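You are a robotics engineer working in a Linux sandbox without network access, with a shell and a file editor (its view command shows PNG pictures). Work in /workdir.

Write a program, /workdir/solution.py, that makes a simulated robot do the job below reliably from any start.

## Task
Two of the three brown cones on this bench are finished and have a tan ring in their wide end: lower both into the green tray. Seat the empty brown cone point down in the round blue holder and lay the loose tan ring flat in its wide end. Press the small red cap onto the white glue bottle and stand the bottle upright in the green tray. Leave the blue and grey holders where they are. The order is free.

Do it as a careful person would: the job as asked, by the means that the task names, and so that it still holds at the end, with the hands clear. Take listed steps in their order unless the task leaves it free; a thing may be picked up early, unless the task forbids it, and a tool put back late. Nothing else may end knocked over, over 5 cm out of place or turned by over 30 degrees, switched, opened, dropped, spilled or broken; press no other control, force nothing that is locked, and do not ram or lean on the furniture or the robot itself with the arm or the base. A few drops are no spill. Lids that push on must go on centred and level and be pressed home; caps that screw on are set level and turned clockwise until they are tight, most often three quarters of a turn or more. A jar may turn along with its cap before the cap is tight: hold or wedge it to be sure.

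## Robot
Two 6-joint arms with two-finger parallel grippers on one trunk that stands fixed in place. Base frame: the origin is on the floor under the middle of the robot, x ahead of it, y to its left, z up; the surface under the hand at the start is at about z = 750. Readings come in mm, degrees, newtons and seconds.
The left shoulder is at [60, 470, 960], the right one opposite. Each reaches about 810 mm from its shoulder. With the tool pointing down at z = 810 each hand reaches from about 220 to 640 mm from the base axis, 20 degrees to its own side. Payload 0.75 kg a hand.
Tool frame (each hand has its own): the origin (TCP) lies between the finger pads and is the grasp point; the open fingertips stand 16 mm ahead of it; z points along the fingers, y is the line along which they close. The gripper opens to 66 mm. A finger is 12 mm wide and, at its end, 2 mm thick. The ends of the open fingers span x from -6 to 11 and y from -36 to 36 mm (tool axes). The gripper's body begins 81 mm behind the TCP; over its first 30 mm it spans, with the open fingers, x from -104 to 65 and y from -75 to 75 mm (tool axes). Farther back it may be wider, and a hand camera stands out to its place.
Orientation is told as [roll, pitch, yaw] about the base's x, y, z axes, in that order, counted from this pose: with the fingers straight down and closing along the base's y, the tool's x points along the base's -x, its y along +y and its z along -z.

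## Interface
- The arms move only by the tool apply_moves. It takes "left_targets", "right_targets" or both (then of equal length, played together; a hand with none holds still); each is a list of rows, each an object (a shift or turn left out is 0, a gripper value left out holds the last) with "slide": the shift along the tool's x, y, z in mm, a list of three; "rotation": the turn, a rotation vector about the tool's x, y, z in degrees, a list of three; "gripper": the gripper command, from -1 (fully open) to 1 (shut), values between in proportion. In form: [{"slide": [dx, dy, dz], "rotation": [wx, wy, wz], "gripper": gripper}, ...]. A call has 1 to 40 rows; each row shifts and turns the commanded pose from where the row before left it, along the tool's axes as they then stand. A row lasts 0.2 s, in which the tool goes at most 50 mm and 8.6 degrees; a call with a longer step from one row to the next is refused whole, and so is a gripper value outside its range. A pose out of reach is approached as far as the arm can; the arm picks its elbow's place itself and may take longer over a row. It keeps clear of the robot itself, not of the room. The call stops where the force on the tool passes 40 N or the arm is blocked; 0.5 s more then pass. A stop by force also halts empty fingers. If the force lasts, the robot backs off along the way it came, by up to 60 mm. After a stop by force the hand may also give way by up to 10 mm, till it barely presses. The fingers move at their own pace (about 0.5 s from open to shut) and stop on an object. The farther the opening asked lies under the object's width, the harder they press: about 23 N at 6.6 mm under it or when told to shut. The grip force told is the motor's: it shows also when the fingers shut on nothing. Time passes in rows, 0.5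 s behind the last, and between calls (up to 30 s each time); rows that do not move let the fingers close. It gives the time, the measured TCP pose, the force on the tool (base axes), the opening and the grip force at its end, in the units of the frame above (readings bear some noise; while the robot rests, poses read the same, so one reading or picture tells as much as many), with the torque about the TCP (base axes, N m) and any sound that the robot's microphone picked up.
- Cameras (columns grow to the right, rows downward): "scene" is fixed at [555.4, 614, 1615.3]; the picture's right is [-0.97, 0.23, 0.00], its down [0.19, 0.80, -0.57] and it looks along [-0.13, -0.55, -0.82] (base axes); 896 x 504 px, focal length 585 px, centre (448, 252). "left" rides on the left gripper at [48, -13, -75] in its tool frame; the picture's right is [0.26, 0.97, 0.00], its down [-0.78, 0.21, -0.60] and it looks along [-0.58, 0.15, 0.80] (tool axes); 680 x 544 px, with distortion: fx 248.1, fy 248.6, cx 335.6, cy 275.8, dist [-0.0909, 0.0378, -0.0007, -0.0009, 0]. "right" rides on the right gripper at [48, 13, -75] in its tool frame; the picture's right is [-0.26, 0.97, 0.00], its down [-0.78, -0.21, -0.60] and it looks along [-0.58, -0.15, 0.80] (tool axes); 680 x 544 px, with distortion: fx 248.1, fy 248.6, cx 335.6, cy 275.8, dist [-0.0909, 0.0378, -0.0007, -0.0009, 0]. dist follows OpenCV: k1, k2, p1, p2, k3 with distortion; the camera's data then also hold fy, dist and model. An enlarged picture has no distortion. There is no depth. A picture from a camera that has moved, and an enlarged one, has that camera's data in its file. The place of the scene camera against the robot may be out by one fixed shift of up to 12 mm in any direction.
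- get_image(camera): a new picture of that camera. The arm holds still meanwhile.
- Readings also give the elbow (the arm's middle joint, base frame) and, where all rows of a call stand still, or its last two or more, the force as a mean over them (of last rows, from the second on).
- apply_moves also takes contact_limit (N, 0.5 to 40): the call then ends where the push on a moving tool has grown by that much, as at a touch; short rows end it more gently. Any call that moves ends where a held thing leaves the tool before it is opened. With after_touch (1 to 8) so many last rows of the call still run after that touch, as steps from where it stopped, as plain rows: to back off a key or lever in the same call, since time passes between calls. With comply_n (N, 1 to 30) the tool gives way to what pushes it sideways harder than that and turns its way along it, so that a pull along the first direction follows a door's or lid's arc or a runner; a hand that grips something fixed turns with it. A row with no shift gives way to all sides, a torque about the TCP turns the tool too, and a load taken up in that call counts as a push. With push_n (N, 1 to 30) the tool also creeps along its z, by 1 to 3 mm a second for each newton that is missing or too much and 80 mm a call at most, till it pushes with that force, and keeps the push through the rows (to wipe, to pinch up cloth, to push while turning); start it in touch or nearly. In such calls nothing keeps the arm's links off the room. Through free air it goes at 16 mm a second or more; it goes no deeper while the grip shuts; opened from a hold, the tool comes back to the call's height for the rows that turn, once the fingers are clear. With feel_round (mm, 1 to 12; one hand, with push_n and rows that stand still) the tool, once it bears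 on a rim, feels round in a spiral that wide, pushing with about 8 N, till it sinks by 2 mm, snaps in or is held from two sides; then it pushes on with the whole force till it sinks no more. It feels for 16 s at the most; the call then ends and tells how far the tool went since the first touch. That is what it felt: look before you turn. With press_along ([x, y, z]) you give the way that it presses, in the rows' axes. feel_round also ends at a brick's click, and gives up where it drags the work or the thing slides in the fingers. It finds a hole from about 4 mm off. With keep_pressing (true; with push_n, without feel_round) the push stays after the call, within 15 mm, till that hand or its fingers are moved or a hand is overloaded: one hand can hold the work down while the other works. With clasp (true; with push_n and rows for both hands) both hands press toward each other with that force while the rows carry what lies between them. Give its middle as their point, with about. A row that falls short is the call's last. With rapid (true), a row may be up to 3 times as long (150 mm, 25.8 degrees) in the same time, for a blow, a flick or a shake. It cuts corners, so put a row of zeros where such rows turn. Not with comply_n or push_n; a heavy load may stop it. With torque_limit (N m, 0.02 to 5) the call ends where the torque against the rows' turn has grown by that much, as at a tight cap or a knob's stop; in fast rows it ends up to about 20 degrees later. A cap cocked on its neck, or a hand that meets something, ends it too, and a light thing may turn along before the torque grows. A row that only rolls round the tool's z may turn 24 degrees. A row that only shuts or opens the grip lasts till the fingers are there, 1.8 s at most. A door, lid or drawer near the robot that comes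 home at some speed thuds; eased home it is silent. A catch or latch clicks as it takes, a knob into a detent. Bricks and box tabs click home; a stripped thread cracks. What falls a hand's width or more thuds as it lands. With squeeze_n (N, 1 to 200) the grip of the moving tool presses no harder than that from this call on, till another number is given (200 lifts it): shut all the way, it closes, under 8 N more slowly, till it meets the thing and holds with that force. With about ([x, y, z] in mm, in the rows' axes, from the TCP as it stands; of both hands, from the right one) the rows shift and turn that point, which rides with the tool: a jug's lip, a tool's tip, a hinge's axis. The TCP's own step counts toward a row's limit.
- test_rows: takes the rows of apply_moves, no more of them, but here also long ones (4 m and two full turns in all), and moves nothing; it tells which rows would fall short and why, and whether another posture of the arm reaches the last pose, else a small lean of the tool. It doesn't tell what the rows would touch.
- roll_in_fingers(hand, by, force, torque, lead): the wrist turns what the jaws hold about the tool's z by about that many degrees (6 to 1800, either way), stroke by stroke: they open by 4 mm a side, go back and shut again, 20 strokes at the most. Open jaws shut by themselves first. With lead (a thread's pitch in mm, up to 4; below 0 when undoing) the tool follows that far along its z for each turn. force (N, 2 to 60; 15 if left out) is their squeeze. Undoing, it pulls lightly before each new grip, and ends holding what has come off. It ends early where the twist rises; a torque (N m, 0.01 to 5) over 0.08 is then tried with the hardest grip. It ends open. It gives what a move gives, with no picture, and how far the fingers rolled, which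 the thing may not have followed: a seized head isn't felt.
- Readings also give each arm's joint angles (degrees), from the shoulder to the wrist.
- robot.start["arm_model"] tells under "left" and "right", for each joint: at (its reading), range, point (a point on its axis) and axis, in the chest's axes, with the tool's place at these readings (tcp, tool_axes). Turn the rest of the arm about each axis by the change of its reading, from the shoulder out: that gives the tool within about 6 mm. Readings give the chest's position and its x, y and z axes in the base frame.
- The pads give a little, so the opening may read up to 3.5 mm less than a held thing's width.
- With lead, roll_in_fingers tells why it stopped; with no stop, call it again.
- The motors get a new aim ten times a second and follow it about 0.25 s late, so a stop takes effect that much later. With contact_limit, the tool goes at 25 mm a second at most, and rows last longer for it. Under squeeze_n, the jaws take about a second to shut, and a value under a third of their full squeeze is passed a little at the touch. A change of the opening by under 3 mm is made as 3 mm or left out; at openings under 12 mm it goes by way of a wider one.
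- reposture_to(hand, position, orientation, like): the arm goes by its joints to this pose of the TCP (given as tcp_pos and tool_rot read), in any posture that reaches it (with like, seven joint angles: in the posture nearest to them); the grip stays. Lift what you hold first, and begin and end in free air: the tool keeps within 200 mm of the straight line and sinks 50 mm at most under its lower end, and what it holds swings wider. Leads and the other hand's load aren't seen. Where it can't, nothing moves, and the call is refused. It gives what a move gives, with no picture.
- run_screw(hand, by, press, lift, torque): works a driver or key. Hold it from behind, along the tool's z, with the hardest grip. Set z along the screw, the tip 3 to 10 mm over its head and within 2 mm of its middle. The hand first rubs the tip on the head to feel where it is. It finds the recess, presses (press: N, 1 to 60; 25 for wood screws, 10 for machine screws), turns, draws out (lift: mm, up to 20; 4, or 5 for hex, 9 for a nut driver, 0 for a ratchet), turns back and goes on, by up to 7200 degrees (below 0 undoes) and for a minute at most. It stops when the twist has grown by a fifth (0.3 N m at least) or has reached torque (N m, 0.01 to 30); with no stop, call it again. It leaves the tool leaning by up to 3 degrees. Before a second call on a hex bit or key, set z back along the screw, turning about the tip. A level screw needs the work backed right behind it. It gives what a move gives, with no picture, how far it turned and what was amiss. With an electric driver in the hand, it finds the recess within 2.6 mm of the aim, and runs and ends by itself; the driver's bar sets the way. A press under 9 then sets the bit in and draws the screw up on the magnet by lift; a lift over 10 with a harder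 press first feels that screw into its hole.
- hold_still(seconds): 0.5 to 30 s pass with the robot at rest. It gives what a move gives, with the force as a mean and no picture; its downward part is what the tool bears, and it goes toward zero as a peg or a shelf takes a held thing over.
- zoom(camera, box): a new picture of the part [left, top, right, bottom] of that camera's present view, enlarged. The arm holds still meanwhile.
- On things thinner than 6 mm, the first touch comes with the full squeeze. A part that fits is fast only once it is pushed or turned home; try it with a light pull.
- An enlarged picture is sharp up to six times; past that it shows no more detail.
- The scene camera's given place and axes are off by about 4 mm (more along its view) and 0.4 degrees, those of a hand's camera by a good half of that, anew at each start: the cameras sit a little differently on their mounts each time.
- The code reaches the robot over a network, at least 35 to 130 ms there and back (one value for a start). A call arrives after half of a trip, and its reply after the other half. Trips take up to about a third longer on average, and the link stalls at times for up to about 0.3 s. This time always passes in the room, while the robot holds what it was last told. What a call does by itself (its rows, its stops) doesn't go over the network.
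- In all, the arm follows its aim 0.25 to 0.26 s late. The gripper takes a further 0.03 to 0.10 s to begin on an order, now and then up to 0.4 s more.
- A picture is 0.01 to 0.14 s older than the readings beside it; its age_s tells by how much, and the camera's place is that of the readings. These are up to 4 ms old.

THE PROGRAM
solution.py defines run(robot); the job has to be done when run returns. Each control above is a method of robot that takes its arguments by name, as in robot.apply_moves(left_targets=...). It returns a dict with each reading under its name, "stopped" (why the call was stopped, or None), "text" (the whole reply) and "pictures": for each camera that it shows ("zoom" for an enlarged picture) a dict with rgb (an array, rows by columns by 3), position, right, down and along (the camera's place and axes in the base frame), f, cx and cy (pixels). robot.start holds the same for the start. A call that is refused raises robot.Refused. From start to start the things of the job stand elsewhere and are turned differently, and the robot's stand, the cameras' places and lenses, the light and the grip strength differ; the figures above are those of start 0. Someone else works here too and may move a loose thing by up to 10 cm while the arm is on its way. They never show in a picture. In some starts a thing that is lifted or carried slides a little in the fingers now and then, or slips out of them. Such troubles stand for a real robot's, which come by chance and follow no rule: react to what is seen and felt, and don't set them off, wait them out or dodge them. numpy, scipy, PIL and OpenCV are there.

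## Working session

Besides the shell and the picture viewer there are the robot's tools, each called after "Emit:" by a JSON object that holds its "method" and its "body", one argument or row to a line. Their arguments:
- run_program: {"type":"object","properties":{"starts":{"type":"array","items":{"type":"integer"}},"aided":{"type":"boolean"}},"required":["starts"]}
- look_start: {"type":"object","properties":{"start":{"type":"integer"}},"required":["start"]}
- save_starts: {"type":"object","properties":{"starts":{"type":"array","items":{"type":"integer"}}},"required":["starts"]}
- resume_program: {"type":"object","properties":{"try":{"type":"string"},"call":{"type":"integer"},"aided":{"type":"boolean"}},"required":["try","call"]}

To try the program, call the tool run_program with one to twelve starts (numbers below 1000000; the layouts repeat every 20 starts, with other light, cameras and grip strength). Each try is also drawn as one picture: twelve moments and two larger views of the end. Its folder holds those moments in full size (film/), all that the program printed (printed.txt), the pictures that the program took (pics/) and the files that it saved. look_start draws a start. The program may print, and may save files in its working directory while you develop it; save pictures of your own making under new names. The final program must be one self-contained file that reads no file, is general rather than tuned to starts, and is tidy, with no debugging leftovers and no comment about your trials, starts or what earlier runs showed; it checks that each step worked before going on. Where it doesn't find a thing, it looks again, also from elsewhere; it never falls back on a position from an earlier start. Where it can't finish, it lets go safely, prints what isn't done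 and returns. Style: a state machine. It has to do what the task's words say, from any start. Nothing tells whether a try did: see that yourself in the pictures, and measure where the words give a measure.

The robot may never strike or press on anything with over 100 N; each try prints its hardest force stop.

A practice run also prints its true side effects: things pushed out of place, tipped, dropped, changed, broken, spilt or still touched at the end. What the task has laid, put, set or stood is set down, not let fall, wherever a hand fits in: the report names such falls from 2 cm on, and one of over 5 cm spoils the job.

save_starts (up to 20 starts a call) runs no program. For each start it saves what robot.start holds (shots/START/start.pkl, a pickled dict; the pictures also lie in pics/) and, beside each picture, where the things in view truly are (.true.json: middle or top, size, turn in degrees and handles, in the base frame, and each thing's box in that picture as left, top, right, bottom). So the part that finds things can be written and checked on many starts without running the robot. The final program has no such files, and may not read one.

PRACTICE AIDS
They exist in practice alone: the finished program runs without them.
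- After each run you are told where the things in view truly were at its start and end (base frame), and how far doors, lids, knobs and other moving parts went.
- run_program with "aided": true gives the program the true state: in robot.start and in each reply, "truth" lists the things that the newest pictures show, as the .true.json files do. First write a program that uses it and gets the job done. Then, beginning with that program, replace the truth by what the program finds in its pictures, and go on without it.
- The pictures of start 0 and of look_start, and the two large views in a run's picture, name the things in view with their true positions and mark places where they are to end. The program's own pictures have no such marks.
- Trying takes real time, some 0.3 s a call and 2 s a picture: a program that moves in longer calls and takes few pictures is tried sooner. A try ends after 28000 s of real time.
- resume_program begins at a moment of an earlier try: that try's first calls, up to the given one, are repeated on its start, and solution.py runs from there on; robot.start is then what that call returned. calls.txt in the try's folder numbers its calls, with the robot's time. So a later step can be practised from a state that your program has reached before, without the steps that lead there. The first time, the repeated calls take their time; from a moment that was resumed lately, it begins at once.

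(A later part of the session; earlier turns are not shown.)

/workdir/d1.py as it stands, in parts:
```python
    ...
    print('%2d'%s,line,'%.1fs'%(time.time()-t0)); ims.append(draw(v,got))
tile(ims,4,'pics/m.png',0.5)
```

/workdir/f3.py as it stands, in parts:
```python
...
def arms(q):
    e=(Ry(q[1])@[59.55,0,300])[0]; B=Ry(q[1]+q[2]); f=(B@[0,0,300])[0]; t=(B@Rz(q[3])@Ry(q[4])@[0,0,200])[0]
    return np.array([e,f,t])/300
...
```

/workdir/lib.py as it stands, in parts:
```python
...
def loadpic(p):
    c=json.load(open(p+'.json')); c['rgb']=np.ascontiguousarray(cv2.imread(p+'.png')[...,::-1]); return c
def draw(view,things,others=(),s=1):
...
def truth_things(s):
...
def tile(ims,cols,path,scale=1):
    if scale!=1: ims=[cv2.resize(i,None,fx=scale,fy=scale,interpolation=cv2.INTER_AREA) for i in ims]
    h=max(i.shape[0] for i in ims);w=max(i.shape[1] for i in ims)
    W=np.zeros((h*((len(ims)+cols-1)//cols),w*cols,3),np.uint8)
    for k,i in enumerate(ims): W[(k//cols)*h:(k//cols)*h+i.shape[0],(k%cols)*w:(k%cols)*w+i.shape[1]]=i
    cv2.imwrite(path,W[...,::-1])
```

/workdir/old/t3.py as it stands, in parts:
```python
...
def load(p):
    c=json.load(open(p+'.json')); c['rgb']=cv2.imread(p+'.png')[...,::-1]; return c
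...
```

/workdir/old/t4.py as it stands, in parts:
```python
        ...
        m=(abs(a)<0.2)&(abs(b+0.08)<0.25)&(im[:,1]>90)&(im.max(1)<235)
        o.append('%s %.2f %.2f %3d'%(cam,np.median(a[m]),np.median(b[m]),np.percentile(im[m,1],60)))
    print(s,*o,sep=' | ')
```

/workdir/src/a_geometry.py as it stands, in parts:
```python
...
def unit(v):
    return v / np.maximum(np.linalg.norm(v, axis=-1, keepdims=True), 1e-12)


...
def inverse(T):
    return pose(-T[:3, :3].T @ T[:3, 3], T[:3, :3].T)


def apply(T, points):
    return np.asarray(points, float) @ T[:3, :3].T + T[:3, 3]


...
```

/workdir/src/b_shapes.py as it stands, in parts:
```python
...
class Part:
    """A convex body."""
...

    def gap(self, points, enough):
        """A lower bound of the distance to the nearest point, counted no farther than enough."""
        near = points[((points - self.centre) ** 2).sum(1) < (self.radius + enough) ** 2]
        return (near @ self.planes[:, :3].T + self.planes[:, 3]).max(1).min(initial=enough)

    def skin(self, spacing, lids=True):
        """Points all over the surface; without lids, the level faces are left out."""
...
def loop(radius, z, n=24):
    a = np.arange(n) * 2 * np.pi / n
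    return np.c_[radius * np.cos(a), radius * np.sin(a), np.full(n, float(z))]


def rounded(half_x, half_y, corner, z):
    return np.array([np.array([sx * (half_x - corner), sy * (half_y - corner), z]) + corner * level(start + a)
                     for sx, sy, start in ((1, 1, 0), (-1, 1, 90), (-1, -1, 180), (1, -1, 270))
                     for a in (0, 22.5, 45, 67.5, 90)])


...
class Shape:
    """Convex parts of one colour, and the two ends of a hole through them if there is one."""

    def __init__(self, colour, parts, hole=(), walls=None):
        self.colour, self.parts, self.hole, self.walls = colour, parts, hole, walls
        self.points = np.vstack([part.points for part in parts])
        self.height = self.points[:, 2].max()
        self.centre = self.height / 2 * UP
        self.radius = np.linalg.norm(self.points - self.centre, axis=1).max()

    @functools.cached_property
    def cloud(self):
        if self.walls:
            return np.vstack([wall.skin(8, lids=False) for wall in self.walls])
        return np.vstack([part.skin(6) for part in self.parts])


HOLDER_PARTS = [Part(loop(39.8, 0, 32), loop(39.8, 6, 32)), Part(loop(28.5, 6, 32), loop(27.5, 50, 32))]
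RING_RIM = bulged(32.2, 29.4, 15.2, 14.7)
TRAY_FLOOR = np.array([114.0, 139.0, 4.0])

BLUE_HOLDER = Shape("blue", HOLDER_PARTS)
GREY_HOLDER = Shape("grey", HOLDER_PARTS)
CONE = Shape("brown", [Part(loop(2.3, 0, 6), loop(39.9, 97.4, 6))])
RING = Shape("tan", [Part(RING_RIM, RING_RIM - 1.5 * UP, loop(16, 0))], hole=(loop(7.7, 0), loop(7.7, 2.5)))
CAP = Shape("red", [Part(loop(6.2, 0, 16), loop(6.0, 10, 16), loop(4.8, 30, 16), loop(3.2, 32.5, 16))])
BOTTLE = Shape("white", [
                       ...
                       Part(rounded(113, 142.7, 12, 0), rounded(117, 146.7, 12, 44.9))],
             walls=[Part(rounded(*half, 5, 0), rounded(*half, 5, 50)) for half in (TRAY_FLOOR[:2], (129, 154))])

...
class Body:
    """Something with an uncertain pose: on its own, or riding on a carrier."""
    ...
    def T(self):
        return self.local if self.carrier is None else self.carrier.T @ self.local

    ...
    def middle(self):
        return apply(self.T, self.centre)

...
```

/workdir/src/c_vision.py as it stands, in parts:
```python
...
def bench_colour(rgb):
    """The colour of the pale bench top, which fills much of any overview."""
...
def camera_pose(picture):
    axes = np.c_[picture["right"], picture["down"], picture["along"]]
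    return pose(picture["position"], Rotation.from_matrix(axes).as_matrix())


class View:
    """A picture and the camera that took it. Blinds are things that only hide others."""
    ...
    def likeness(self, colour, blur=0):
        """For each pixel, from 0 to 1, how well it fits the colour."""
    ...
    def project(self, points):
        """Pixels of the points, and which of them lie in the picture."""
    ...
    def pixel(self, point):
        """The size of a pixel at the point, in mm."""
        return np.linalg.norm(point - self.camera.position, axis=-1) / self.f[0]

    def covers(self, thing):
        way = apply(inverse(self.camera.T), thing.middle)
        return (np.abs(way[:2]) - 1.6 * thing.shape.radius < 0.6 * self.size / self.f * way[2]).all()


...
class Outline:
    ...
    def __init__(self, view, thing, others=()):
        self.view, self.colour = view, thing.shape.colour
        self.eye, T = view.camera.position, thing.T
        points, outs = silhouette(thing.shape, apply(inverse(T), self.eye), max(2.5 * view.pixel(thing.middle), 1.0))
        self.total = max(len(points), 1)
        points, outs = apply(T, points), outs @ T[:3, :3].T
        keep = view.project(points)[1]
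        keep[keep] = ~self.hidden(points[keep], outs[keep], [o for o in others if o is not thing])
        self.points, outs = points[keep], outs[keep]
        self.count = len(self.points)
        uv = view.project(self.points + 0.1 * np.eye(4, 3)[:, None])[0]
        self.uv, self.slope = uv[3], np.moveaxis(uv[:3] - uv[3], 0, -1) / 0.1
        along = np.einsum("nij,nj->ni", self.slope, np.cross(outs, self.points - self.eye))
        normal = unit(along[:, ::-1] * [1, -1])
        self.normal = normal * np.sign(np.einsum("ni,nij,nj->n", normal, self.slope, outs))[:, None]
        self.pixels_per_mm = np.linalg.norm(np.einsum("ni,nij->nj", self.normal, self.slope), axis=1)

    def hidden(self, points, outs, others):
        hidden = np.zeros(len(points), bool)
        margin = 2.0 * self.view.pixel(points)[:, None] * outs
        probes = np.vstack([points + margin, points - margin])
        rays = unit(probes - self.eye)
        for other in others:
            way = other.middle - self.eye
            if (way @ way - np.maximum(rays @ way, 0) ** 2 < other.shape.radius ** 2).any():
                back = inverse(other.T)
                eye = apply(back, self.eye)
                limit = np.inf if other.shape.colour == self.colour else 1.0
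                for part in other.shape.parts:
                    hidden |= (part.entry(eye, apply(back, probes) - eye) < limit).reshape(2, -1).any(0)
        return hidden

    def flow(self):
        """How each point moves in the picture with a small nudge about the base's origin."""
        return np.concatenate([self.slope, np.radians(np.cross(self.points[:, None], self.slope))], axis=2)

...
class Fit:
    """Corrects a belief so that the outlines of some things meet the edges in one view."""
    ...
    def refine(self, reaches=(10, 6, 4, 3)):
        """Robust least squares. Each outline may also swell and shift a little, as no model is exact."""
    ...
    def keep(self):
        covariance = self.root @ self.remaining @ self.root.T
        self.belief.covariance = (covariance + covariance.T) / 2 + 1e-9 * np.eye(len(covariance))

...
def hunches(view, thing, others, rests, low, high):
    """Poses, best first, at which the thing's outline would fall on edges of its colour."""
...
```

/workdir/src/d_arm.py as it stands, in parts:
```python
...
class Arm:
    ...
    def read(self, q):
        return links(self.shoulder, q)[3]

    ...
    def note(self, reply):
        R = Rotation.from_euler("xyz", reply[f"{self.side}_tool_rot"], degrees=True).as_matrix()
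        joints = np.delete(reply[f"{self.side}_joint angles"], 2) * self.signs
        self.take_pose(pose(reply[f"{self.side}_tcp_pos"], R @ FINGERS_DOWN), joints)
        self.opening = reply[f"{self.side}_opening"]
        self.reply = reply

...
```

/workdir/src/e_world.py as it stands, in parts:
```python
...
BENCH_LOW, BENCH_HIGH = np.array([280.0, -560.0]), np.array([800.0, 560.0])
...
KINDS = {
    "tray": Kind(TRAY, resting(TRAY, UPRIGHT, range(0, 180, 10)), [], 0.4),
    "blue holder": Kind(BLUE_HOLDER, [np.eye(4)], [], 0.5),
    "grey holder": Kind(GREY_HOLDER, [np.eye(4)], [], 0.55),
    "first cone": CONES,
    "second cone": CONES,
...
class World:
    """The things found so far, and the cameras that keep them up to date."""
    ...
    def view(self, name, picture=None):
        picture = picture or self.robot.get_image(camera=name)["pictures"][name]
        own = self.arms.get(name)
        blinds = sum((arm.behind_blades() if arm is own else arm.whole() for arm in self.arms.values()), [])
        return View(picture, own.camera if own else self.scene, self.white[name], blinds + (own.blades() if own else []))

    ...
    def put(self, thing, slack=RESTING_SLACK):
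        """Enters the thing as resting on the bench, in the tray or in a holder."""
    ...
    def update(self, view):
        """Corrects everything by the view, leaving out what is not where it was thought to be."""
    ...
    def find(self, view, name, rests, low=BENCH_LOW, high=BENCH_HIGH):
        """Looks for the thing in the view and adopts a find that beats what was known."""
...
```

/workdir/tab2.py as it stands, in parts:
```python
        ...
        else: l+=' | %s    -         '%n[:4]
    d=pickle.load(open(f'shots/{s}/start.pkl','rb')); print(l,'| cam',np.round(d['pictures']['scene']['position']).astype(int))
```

```bash
cd /workdir; python - <<'E'
import re
p='src/b_shapes.py'; s=open(p).read()
s=s.replace('''    """Convex parts of one colour, and the two ends of a hole through them if there is one."""

    def __init__(self, colour, parts, hole=(), walls=None):
        self.colour, self.parts, self.hole, self.walls = colour, parts, hole, walls
''','''    """Convex parts of one colour; they may have a hole through them or a hollow open at the top."""

    def __init__(self, colour, parts, hole=(), hollow=None, walls=None):
        self.colour, self.parts, self.hole, self.hollow, self.walls = colour, parts, hole, hollow, walls
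''')
s=s.replace('''        return np.vstack([part.skin(6) for part in self.parts])

''','''        return np.vstack([part.skin(6) for part in self.parts])

    def hides(self, eye, points, limit):
        """Which lines of sight meet the shape within limit times the way to their point."""
        hidden = np.any([part.entry(eye, points - eye) < limit for part in self.parts], axis=0)
        if self.hollow and hidden.any():
            entry = np.minimum(self.hollow.entry(eye, points - eye), 2)
            from_above = eye[2] + entry * (points[:, 2] - eye[2]) > self.height - 0.1
            hidden &= ~(from_above & (self.hollow.depths(points) < 3))
        return hidden

''')
s=s.replace('''    def gap(self, points, enough):
        """A lower bound of the distance to the nearest point, counted no farther than enough."""
        near = points[((points - self.centre) ** 2).sum(1) < (self.radius + enough) ** 2]
        return (near @ self.planes[:, :3].T + self.planes[:, 3]).max(1).min(initial=enough)
''','''    def depths(self, points):
        """A lower bound of each point's distance from the part; negative inside it."""
        return (points @ self.planes[:, :3].T + self.planes[:, 3]).max(1)

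    def gap(self, points, enough):
        """The distance to the nearest point, counted no farther than enough."""
        near = points[((points - self.centre) ** 2).sum(1) < (self.radius + enough) ** 2]
        return self.depths(near).min(initial=enough)
''')
s=s.replace('''CONE = Shape("brown", [Part(loop(2.3, 0, 6), loop(39.9, 97.4, 6))])''','''CONE = Shape("brown", [Part(loop(2.3, 0, 6), loop(39.9, 97.4, 6))], hollow=Part(loop(15, 40, 6), loop(37, 97.4, 6)))''')
s=s.replace('''             walls=[Part(''','''             hollow=Part(rounded(114, 139, 5, 0), rounded(116, 141, 5, 49.2)),
             walls=[Part(''')
open(p,'w').write(s)
p='src/c_vision.py'; s=open(p).read()
a=s.index('    def hidden(self, points, outs, others):'); b=s.index('    def flow(self):')
s=s[:a]+s[b:]
s=s.replace('''        keep[keep] = ~self.hidden(points[keep], outs[keep], [o for o in others if o is not thing])
''','''        margin = 2.0 * view.pixel(points[keep])[:, None] * outs[keep]
        probes = np.vstack([points[keep] + margin, points[keep] - margin])
        keep[keep] = ~view.hidden(probes, [o for o in others if o is not thing], self.colour).reshape(2, -1).any(0)
''')
s=s.replace('''    def covers(self, thing):''','''    def hidden(self, points, things, colour=None):
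        """Which points lie behind one of the things, or in front of one of this colour."""
        eye, hidden = self.camera.position, np.zeros(len(points), bool)
        rays = unit(points - eye)
        for thing in things:
            way = thing.middle - eye
            if (way @ way - np.maximum(rays @ way, 0) ** 2 < thing.shape.radius ** 2).any():
                back = inverse(thing.T)
                limit = np.inf if thing.shape.colour == colour else 1.0
                hidden |= thing.shape.hides(apply(back, eye), apply(back, points), limit)
        return hidden

    def covers(self, thing):''')
open(p,'w').write(s)
E
cat > d2.py <<'E'
from lib import *
class Fake:
    class Refused(Exception): pass
    def __init__(s,start): s.start=start
ims=[]
for s in [int(a) for a in sys.argv[1:]] or (0,3,4,7,8,12,13,14,16,19):
    d=f'runs/007_start{s}/'; log=pickle.load(open(d+'log.pkl','rb')); st=pickle.load(open(f'shots/{s}/start.pkl','rb')); tr=truth_things(s)
    w=World(Fake(st)); files=[f[:-4] for f in sorted(glob.glob(d+'pics/*.png'))[3:]]
    log.insert(1,('scene',log[0][1],None)); print('start',s)
    for k,(f,(cam,state,_)) in enumerate(zip(files,log)):
        t0=time.time()
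        for h,a in w.arms.items(): a.note(state[h])
        v=w.view(cam,loadpic(f)); w.update(v); t1=time.time()
        for n,kind in KINDS.items():
            if n not in w.things and (k>0 or n not in('cap','bottle')):
                w.find(v,n,kind.usual)
                if k==0 and n=='grey holder': w.update(v)
        l='  %-5s %.1f %.1f'%(cam,t1-t0,time.time()-t1)
        for n,t in w.things.items():
            e=min([np.linalg.norm((t.position-x.position)[:2]) for x in tr.values() if x.shape is t.shape],default=-1)
            l+=' | %s %.1f %.2f %3d%s'%(n[:4],t.seen,t.quality,e,'!' if e>20 else ' ')
        print(l); ims.append(draw(v,list(w.things.values())))
tile(ims[:16],4,'pics/m.png',0.55)
E
timeout 500 python d2.py
```

```text
start 0
  scene 0.0 1.2 | tray 1.0 0.87  13  | blue 1.0 0.66   9  | grey 0.9 0.75  13  | firs 1.0 0.99   8  | seco 0.7 0.89   8  | empt 0.7 0.83  13  | ring 1.0 0.80   8 
  scene 0.1 0.4 | tray 0.4 0.77  12  | blue 0.0 0.00   9  | grey 0.7 0.82  13  | firs 1.0 0.99   8  | seco 0.4 0.98   8  | empt 0.3 0.96  13  | ring 1.0 0.80   9  | bott 1.0 0.78   9 
  left  0.2 0.1 | tray 0.7 0.41  12  | blue 0.4 0.86   9  | grey 0.1 0.00  13  | firs 1.0 0.79   8  | seco 1.0 0.85   8  | empt 0.0 0.00  12  | ring 0.0 0.00   8  | bott 0.7 0.44   9 
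  right 0.3 0.0 | tray 0.7 0.22   9  | blue 0.4 1.00   7  | grey 0.6 0.99   9  | firs 1.0 0.81   6  | seco 0.0 0.00   6  | empt 0.8 0.77   9  | ring 0.0 0.00   7  | bott 1.0 0.75   7 
start 3
  scene 0.0 1.1 | tray 1.0 0.72   5  | blue 1.0 0.70   5  | grey 0.9 0.74   4  | firs 1.0 1.00   6  | seco 0.7 0.95   5  | empt 0.7 0.86   3  | ring 1.0 0.83   6 
  scene 0.1 0.4 | tray 0.7 0.63   5  | blue 0.2 0.97   5  | grey 0.7 0.98   4  | firs 0.0 0.00   5  | seco 0.7 0.95   5  | empt 0.5 0.97   4  | ring 1.0 0.83   5 
  right 0.2 0.6 | tray 0.9 0.70   3  | blue 0.7 0.97   4  | grey 0.0 0.00   2  | firs 0.8 0.87   4  | seco 0.5 0.98   4  | empt 0.0 0.00   2  | ring 0.0 0.00   4 
  right 0.1 0.8 | tray 0.8 0.62   3  | blue 0.4 0.90   4  | grey 0.7 1.00   2  | firs 0.0 0.00   4  | seco 0.0 0.00   4  | empt 0.7 0.76   2  | ring 0.0 0.00   4  | cap 1.0 0.99   3 
start 4
  scene 0.0 1.0 | tray 1.0 0.74   3  | blue 1.0 0.68   3  | grey 1.0 0.83   3  | firs 1.0 0.94   3  | seco 0.7 0.95   3  | empt 0.7 0.83   4  | ring 1.0 0.94   2 
  scene 0.1 0.5 | tray 0.4 0.87   3  | blue 0.2 0.86   3  | grey 0.8 0.90   3  | firs 0.0 0.00   3  | seco 0.7 0.95   3  | empt 0.4 0.98   3  | ring 1.0 0.94   3  | bott 1.0 0.76   2 
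  right 0.2 0.1 | tray 0.9 0.66   4  | blue 0.8 0.99   3  | grey 0.1 1.00   3  | firs 1.0 0.80   3  | seco 0.6 0.90   3  | empt 0.0 0.00   4  | ring 0.4 0.66   3  | bott 0.5 0.67   3 
  right 0.1 0.0 | tray 0.7 0.89   4  | blue 0.8 1.00   3  | grey 0.7 1.00   4  | firs 0.0 0.00   3  | seco 0.2 1.00   3  | empt 0.7 0.88   3  | ring 0.0 0.00   3  | bott 1.0 0.52   3  | cap 1.0 0.99   3 
start 7
  scene 0.0 1.3 | tray 1.0 0.98  13  | blue 1.0 0.69  15  | grey 1.0 0.68  14  | firs 1.0 1.00  15  | seco 0.7 0.95  15  | empt 0.7 0.76  13  | ring 1.0 0.88  17 
  scene 0.1 0.4 | tray 0.4 0.97  13  | blue 0.8 0.94  15  | grey 0.0 0.00  14  | firs 0.4 1.00  14  | seco 0.4 0.94  15  | empt 0.3 0.98  14  | ring 0.0 0.00  17  | cap 1.0 0.73  14  | bott 1.0 0.88  14 
  right 0.2 0.0 | tray 0.9 0.74  11  | blue 0.8 1.00  13  | grey 0.0 0.00  12  | firs 1.0 0.94  12  | seco 0.6 0.92  13  | empt 0.0 0.00  12  | ring 0.0 0.00  14  | cap 1.0 0.69  12  | bott 1.0 0.73  12 
  right 0.1 0.0 | tray 0.8 0.72  11  | blue 0.8 1.00  12  | grey 0.7 1.00  11  | firs 0.0 0.00  11  | seco 0.1 1.00  12  | empt 0.7 0.91  11  | ring 0.0 0.00  13  | cap 1.0 1.00  11  | bott 0.9 0.78  11 
start 8
  scene 0.0 1.1 | tray 1.0 0.73   8  | blue 1.0 0.63   8  | grey 0.8 0.67   7  | firs 1.0 0.98   9  | seco 0.7 0.98   8  | empt 0.7 0.86   7  | ring 1.0 0.92   9 
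  scene 0.1 0.3 | tray 0.4 0.96   8  | blue 0.6 0.85   8  | grey 0.8 0.67   7  | firs 0.0 0.00   9  | seco 0.0 0.00   7  | empt 0.7 0.86   7  | ring 0.0 0.00   9  | cap 1.0 0.85   8 
  left  0.2 0.6 | tray 0.8 0.64   8  | blue 0.2 0.80   7  | grey 0.1 0.00   7  | firs 0.9 0.98   8  | seco 0.9 0.80   7  | empt 0.1 0.47   7  | ring 0.0 0.00   8  | cap 1.0 0.40   8  | bott 1.0 0.84   4 
  right 0.2 0.0 | tray 0.7 0.69   7  | blue 0.4 0.90   7  | grey 0.6 1.00   5  | firs 1.0 0.82   8  | seco 0.0 0.00   7  | empt 0.8 0.85   6  | ring 0.0 0.00   8  | cap 1.0 0.99   7  | bott 1.0 0.53   4 
start 12
  scene 0.0 1.5 | tray 1.0 0.85   3  | blue 1.0 0.69   3  | grey 0.8 0.76   3  | firs 0.7 0.87   4  | seco 0.7 0.81   2  | empt 1.0 0.80   4  | ring 1.0 0.85   4 
  scene 0.1 0.4 | tray 0.3 0.90   4  | blue 0.0 0.00   3  | grey 0.6 0.78   3  | firs 0.6 0.91   3  | seco 0.3 0.98   3  | empt 0.0 0.00   4  | ring 1.0 0.85   3 
  left  0.2 0.7 | tray 0.8 0.67   3  | blue 0.5 0.93   2  | grey 0.0 0.00   3  | firs 1.0 0.81   3  | seco 0.1 0.00   3  | empt 0.6 0.92   3  | ring 0.2 0.64   2  | bott 0.9 0.70   7 
  right 0.2 0.0 | tray 0.7 0.67   2  | blue 0.1 0.00   1  | grey 0.6 0.92   1  | firs 0.0 0.00   2  | seco 0.8 0.81   1  | empt 1.0 0.76   4  | ring 0.0 0.00   1  | bott 0.8 0.74   4  | cap 0.6 1.00   2 
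start 13
  scene 0.0 1.1 | tray 1.0 0.74  11  | blue 1.0 0.80  11  | grey 1.0 0.75  11  | firs 1.0 0.97  12  | seco 0.7 0.99  10  | empt 0.7 0.89  12  | ring 1.0 0.89  11 
  scene 0.1 0.4 | tray 0.4 0.92  11  | blue 0.8 0.97  11  | grey 0.2 0.97  11  | firs 0.8 0.93  12  | seco 0.7 0.94  11  | empt 0.3 0.92  12  | ring 0.0 0.00  11  | cap 1.0 1.00  10  | bott 0.9 0.83  10 
  right 0.2 0.0 | tray 0.8 0.68  10  | blue 0.7 0.95  11  | grey 0.2 0.99  10  | firs 1.0 0.84  11  | seco 0.0 0.00  10  | empt 0.6 0.73  12  | ring 0.1 0.00  11  | cap 1.0 0.88  11  | bott 1.0 0.55   9 
  right 0.1 0.0 | tray 0.8 0.74  10  | blue 0.7 0.99  10  | grey 0.7 1.00   9  | firs 0.0 0.00  11  | seco 0.7 0.92   9  | empt 0.0 0.00  11  | ring 0.0 0.00  10  | cap 1.0 0.98  10  | bott 1.0 0.60   9 
start 14
  scene 0.0 1.2 | tray 1.0 0.82  10  | blue 1.0 0.67   9  | grey 0.9 0.78   9  | firs 1.0 0.96  10  | seco 0.7 0.92  10  | empt 0.7 0.80   9  | ring 1.0 0.91  10 
  scene 0.1 0.4 | tray 0.6 0.73  10  | blue 0.2 0.79   9  | grey 0.7 0.88   9  | firs 0.0 0.00  10  | seco 0.7 0.94  10  | empt 0.6 0.99  10  | ring 1.0 0.91   9  | bott 1.0 0.81  11 
  left  0.2 0.1 | tray 0.7 0.64   9  | blue 0.5 0.97   8  | grey 0.1 0.00   8  | firs 1.0 0.99   8  | seco 1.0 0.83   9  | empt 0.0 0.00   9  | ring 1.0 0.91   8  | bott 1.0 0.73   9 
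  right 0.2 0.0 | tray 0.7 0.61   7  | blue 0.3 0.93   7  | grey 0.6 1.00   6  | firs 1.0 0.76   7  | seco 0.0 0.00   7  | empt 0.8 0.85   6  | ring 0.0 0.00   7  | bott 0.9 0.69   7 
start 16
  scene 0.0 1.1 | tray 1.0 0.72   2  | blue 1.0 0.68   1  | grey 0.8 0.80   1  | firs 1.0 0.91   2  | seco 0.7 0.93   0  | empt 0.7 0.94   1  | ring 1.0 0.80   3 
  scene 0.1 0.4 | tray 0.4 0.87   2  | blue 0.3 0.93   1  | grey 0.6 0.96   2  | firs 0.0 0.00   2  | seco 0.7 0.90   1  | empt 0.5 0.99   2  | ring 1.0 0.80   2  | cap 1.0 0.71   2 
  right 0.2 0.6 | tray 0.8 0.70   1  | blue 0.7 1.00   1  | grey 0.3 0.96   1  | firs 1.0 0.85   2  | seco 0.5 0.98   1  | empt 0.0 0.00   0  | ring 0.0 0.00   2  | cap 1.0 0.48   1 
  right 0.1 0.7 | tray 0.8 0.73   3  | blue 0.4 1.00   3  | grey 0.7 1.00   3  | firs 0.0 0.00   2  | seco 0.0 0.00   2  | empt 0.8 0.78   3  | ring 0.0 0.00   2  | cap 1.0 1.00   3  | bott 1.0 0.83   2 
start 19
  scene 0.0 1.1 | tray 1.0 0.62  55! | blue 1.0 0.65   4  | grey 0.5 0.65   5  | firs 0.7 0.95   5  | seco 0.7 0.89   6  | empt 1.0 0.88   3  | ring 1.0 0.95   3 
  scene 0.1 0.5 | tray 0.5 0.44  55! | blue 0.8 0.90   4  | grey 0.4 0.77   5  | firs 0.7 0.98   4  | seco 0.7 0.98   5  | empt 0.0 0.00   4  | ring 1.0 0.95   4  | cap 1.0 1.00   4  | bott 1.0 0.81   4 
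  right 0.3 0.0 | tray 0.5 0.03  54! | blue 0.8 0.98   3  | grey 0.0 0.00   5  | firs 0.6 0.91   3  | seco 0.0 0.00   4  | empt 1.0 0.80   3  | ring 1.0 0.73   3  | cap 0.2 0.00   4  | bott 1.0 0.75   3 
  right 0.2 0.0 | tray 0.6 0.00  54! | blue 0.4 0.97   3  | grey 0.7 1.00   4  | firs 0.0 0.00   2  | seco 0.7 0.78   4  | empt 1.0 0.74   3  | ring 0.0 0.00   3  | cap 1.0 1.00   3  | bott 1.0 0.77   3 
```

```bash
cd /workdir; cat > d3.py <<'E'
from lib import *
class Fake:
    class Refused(Exception): pass
    def __init__(s,start): s.start=start
ims=[]
for s in (0,3,4,8,12,16):
    d=f'runs/007_start{s}/'; log=pickle.load(open(d+'log.pkl','rb')); st=pickle.load(open(f'shots/{s}/start.pkl','rb')); tr=truth_things(s)
    w=World(Fake(st)); files=[f[:-4] for f in sorted(glob.glob(d+'pics/*.png'))[3:]]
    log.insert(1,('scene',log[0][1],None)); print('start',s)
    for t in tr.values(): w.put(t,[1,1,.3,.3,.3,2])
    for k,(f,(cam,state,_)) in enumerate(zip(files,log)):
        for h,a in w.arms.items(): a.note(state[h])
        v=w.view(cam,loadpic(f)); w.update(v)
        if k==0: continue
        b=w.things['bottle']; fit=Fit(w.belief,v,[b],w.things.values()); fit.refine()
        H=hunches(v,b,[t for t in w.things.values() if t is not b],KINDS['bottle'].usual,BENCH_LOW,BENCH_HIGH)
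        print(cam,'%.2f %.2f'%(b.seen,b.quality),len(H),[int(np.linalg.norm(T[:3,3]-b.position)) for T in H[:12]])
        uv=v.project(b.middle[None])[0][0]; im=draw(v,[b],w.things.values(),2); L=cv2.resize((v.likeness('white')*255).astype(np.uint8),None,fx=2,fy=2)
        M=np.float32([[1,0,100-2*uv[0]],[0,1,160-2*uv[1]]]); ims.append(np.hstack([cv2.warpAffine(im,M,(200,320)),cv2.warpAffine(np.dstack([L]*3),M,(130,320)[::1] if 0 else (200,320))]))
tile(ims,3,'pics/m.png',1)
E
timeout 500 python d3.py
```

```text
start 0
scene 1.00 0.66 83 [11, 11, 11, 14, 127, 173, 64, 66, 71, 173, 205, 223]
left 0.70 0.72 292 [452, 235, 399, 465, 452, 278, 292, 402, 493, 316, 468, 319]
right 1.00 0.75 233 [4, 73, 128, 143, 143, 409, 16, 50, 197, 140, 408, 418]
start 3
scene 1.00 0.84 120 [313, 312, 314, 312, 330, 28, 325, 324, 10, 5, 186, 102]
right 0.00 0.00 257 [143, 139, 152, 355, 350, 355, 759, 125, 350, 771, 347, 728]
right 1.00 0.80 307 [1, 8, 3, 59, 63, 189, 14, 196, 691, 185, 61, 58]
start 4
scene 1.00 0.75 131 [15, 11, 100, 25, 15, 103, 106, 69, 101, 57, 109, 60]
right 0.55 0.67 293 [423, 418, 365, 410, 446, 153, 150, 603, 150, 381, 586, 365]
right 1.00 0.58 234 [6, 2, 6, 5, 140, 170, 82, 170, 230, 86, 143, 143]
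start 8
scene 1.00 0.87 45 [2, 7, 50, 2, 51, 58, 56, 52, 53, 55, 56, 52]
left 0.98 0.69 222 [3, 3, 6, 100, 100, 96, 119, 104, 73, 300, 76, 11]
right 1.00 0.59 305 [303, 156, 341, 298, 430, 347, 151, 320, 445, 35, 551, 312]
start 12
scene 1.00 0.77 82 [8, 12, 16, 12, 60, 78, 104, 42, 42, 67, 86, 42]
left 0.85 0.52 254 [5, 54, 102, 17, 69, 12, 102, 17, 226, 125, 117, 122]
right 0.86 0.73 279 [143, 200, 195, 196, 4, 139, 143, 608, 15, 40, 199, 16]
start 16
scene 1.00 0.61 124 [25, 16, 4, 33, 19, 36, 22, 16, 4, 16, 25, 33]
right 0.61 0.73 255 [163, 163, 65, 162, 72, 386, 416, 424, 421, 269, 76, 31]
right 1.00 0.75 295 [3, 1, 6, 690, 687, 7, 687, 227, 707, 726, 178, 186]
```

View /workdir/pics/m.png

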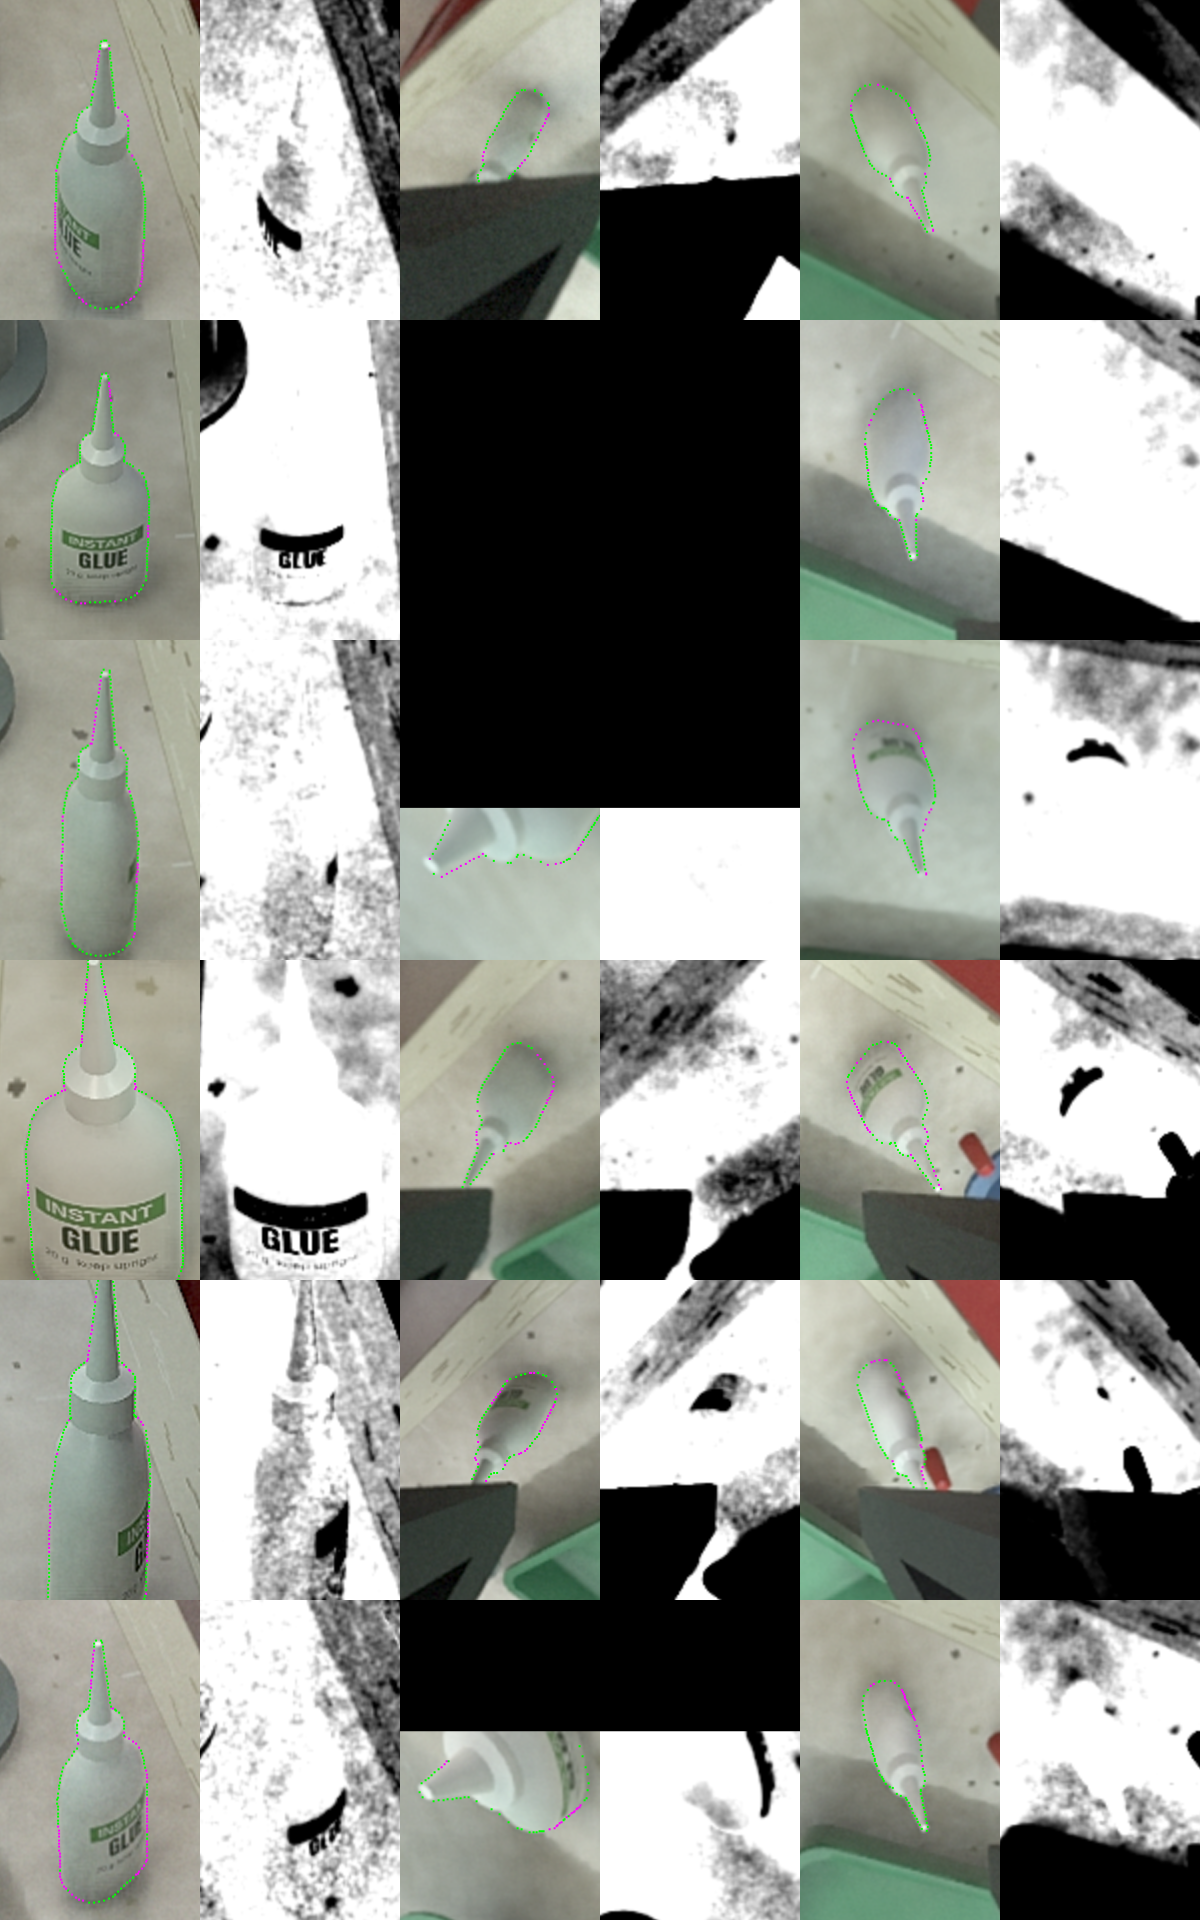

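```bash
cd /workdir; cat > d4.py <<'E'
from lib import *
ims=[]
for s in (0,3,4,8,12,16):
    d=f'runs/007_start{s}/'; st=pickle.load(open(f'shots/{s}/start.pkl','rb'))
    files=[f[:-4] for f in sorted(glob.glob(d+'pics/*.png'))[3:]]
    for f in (files[1],files[3]):
        p=loadpic(f); cam=f.split('_')[-1].replace('zoom','scene'); v=View(p,Body(camera_pose(p)),bench_colour(st['pictures'][cam]['rgb']))
        b=cv2.GaussianBlur(v.features[1]-0.5*v.features[0],(0,0),1.5)
        ims.append(np.dstack([np.clip(100+b*700,0,255).astype(np.uint8)]*3))
tile(ims,4,'pics/m.png',0.5)
E
timeout 500 python d4.py
```

```text
(no output)
```

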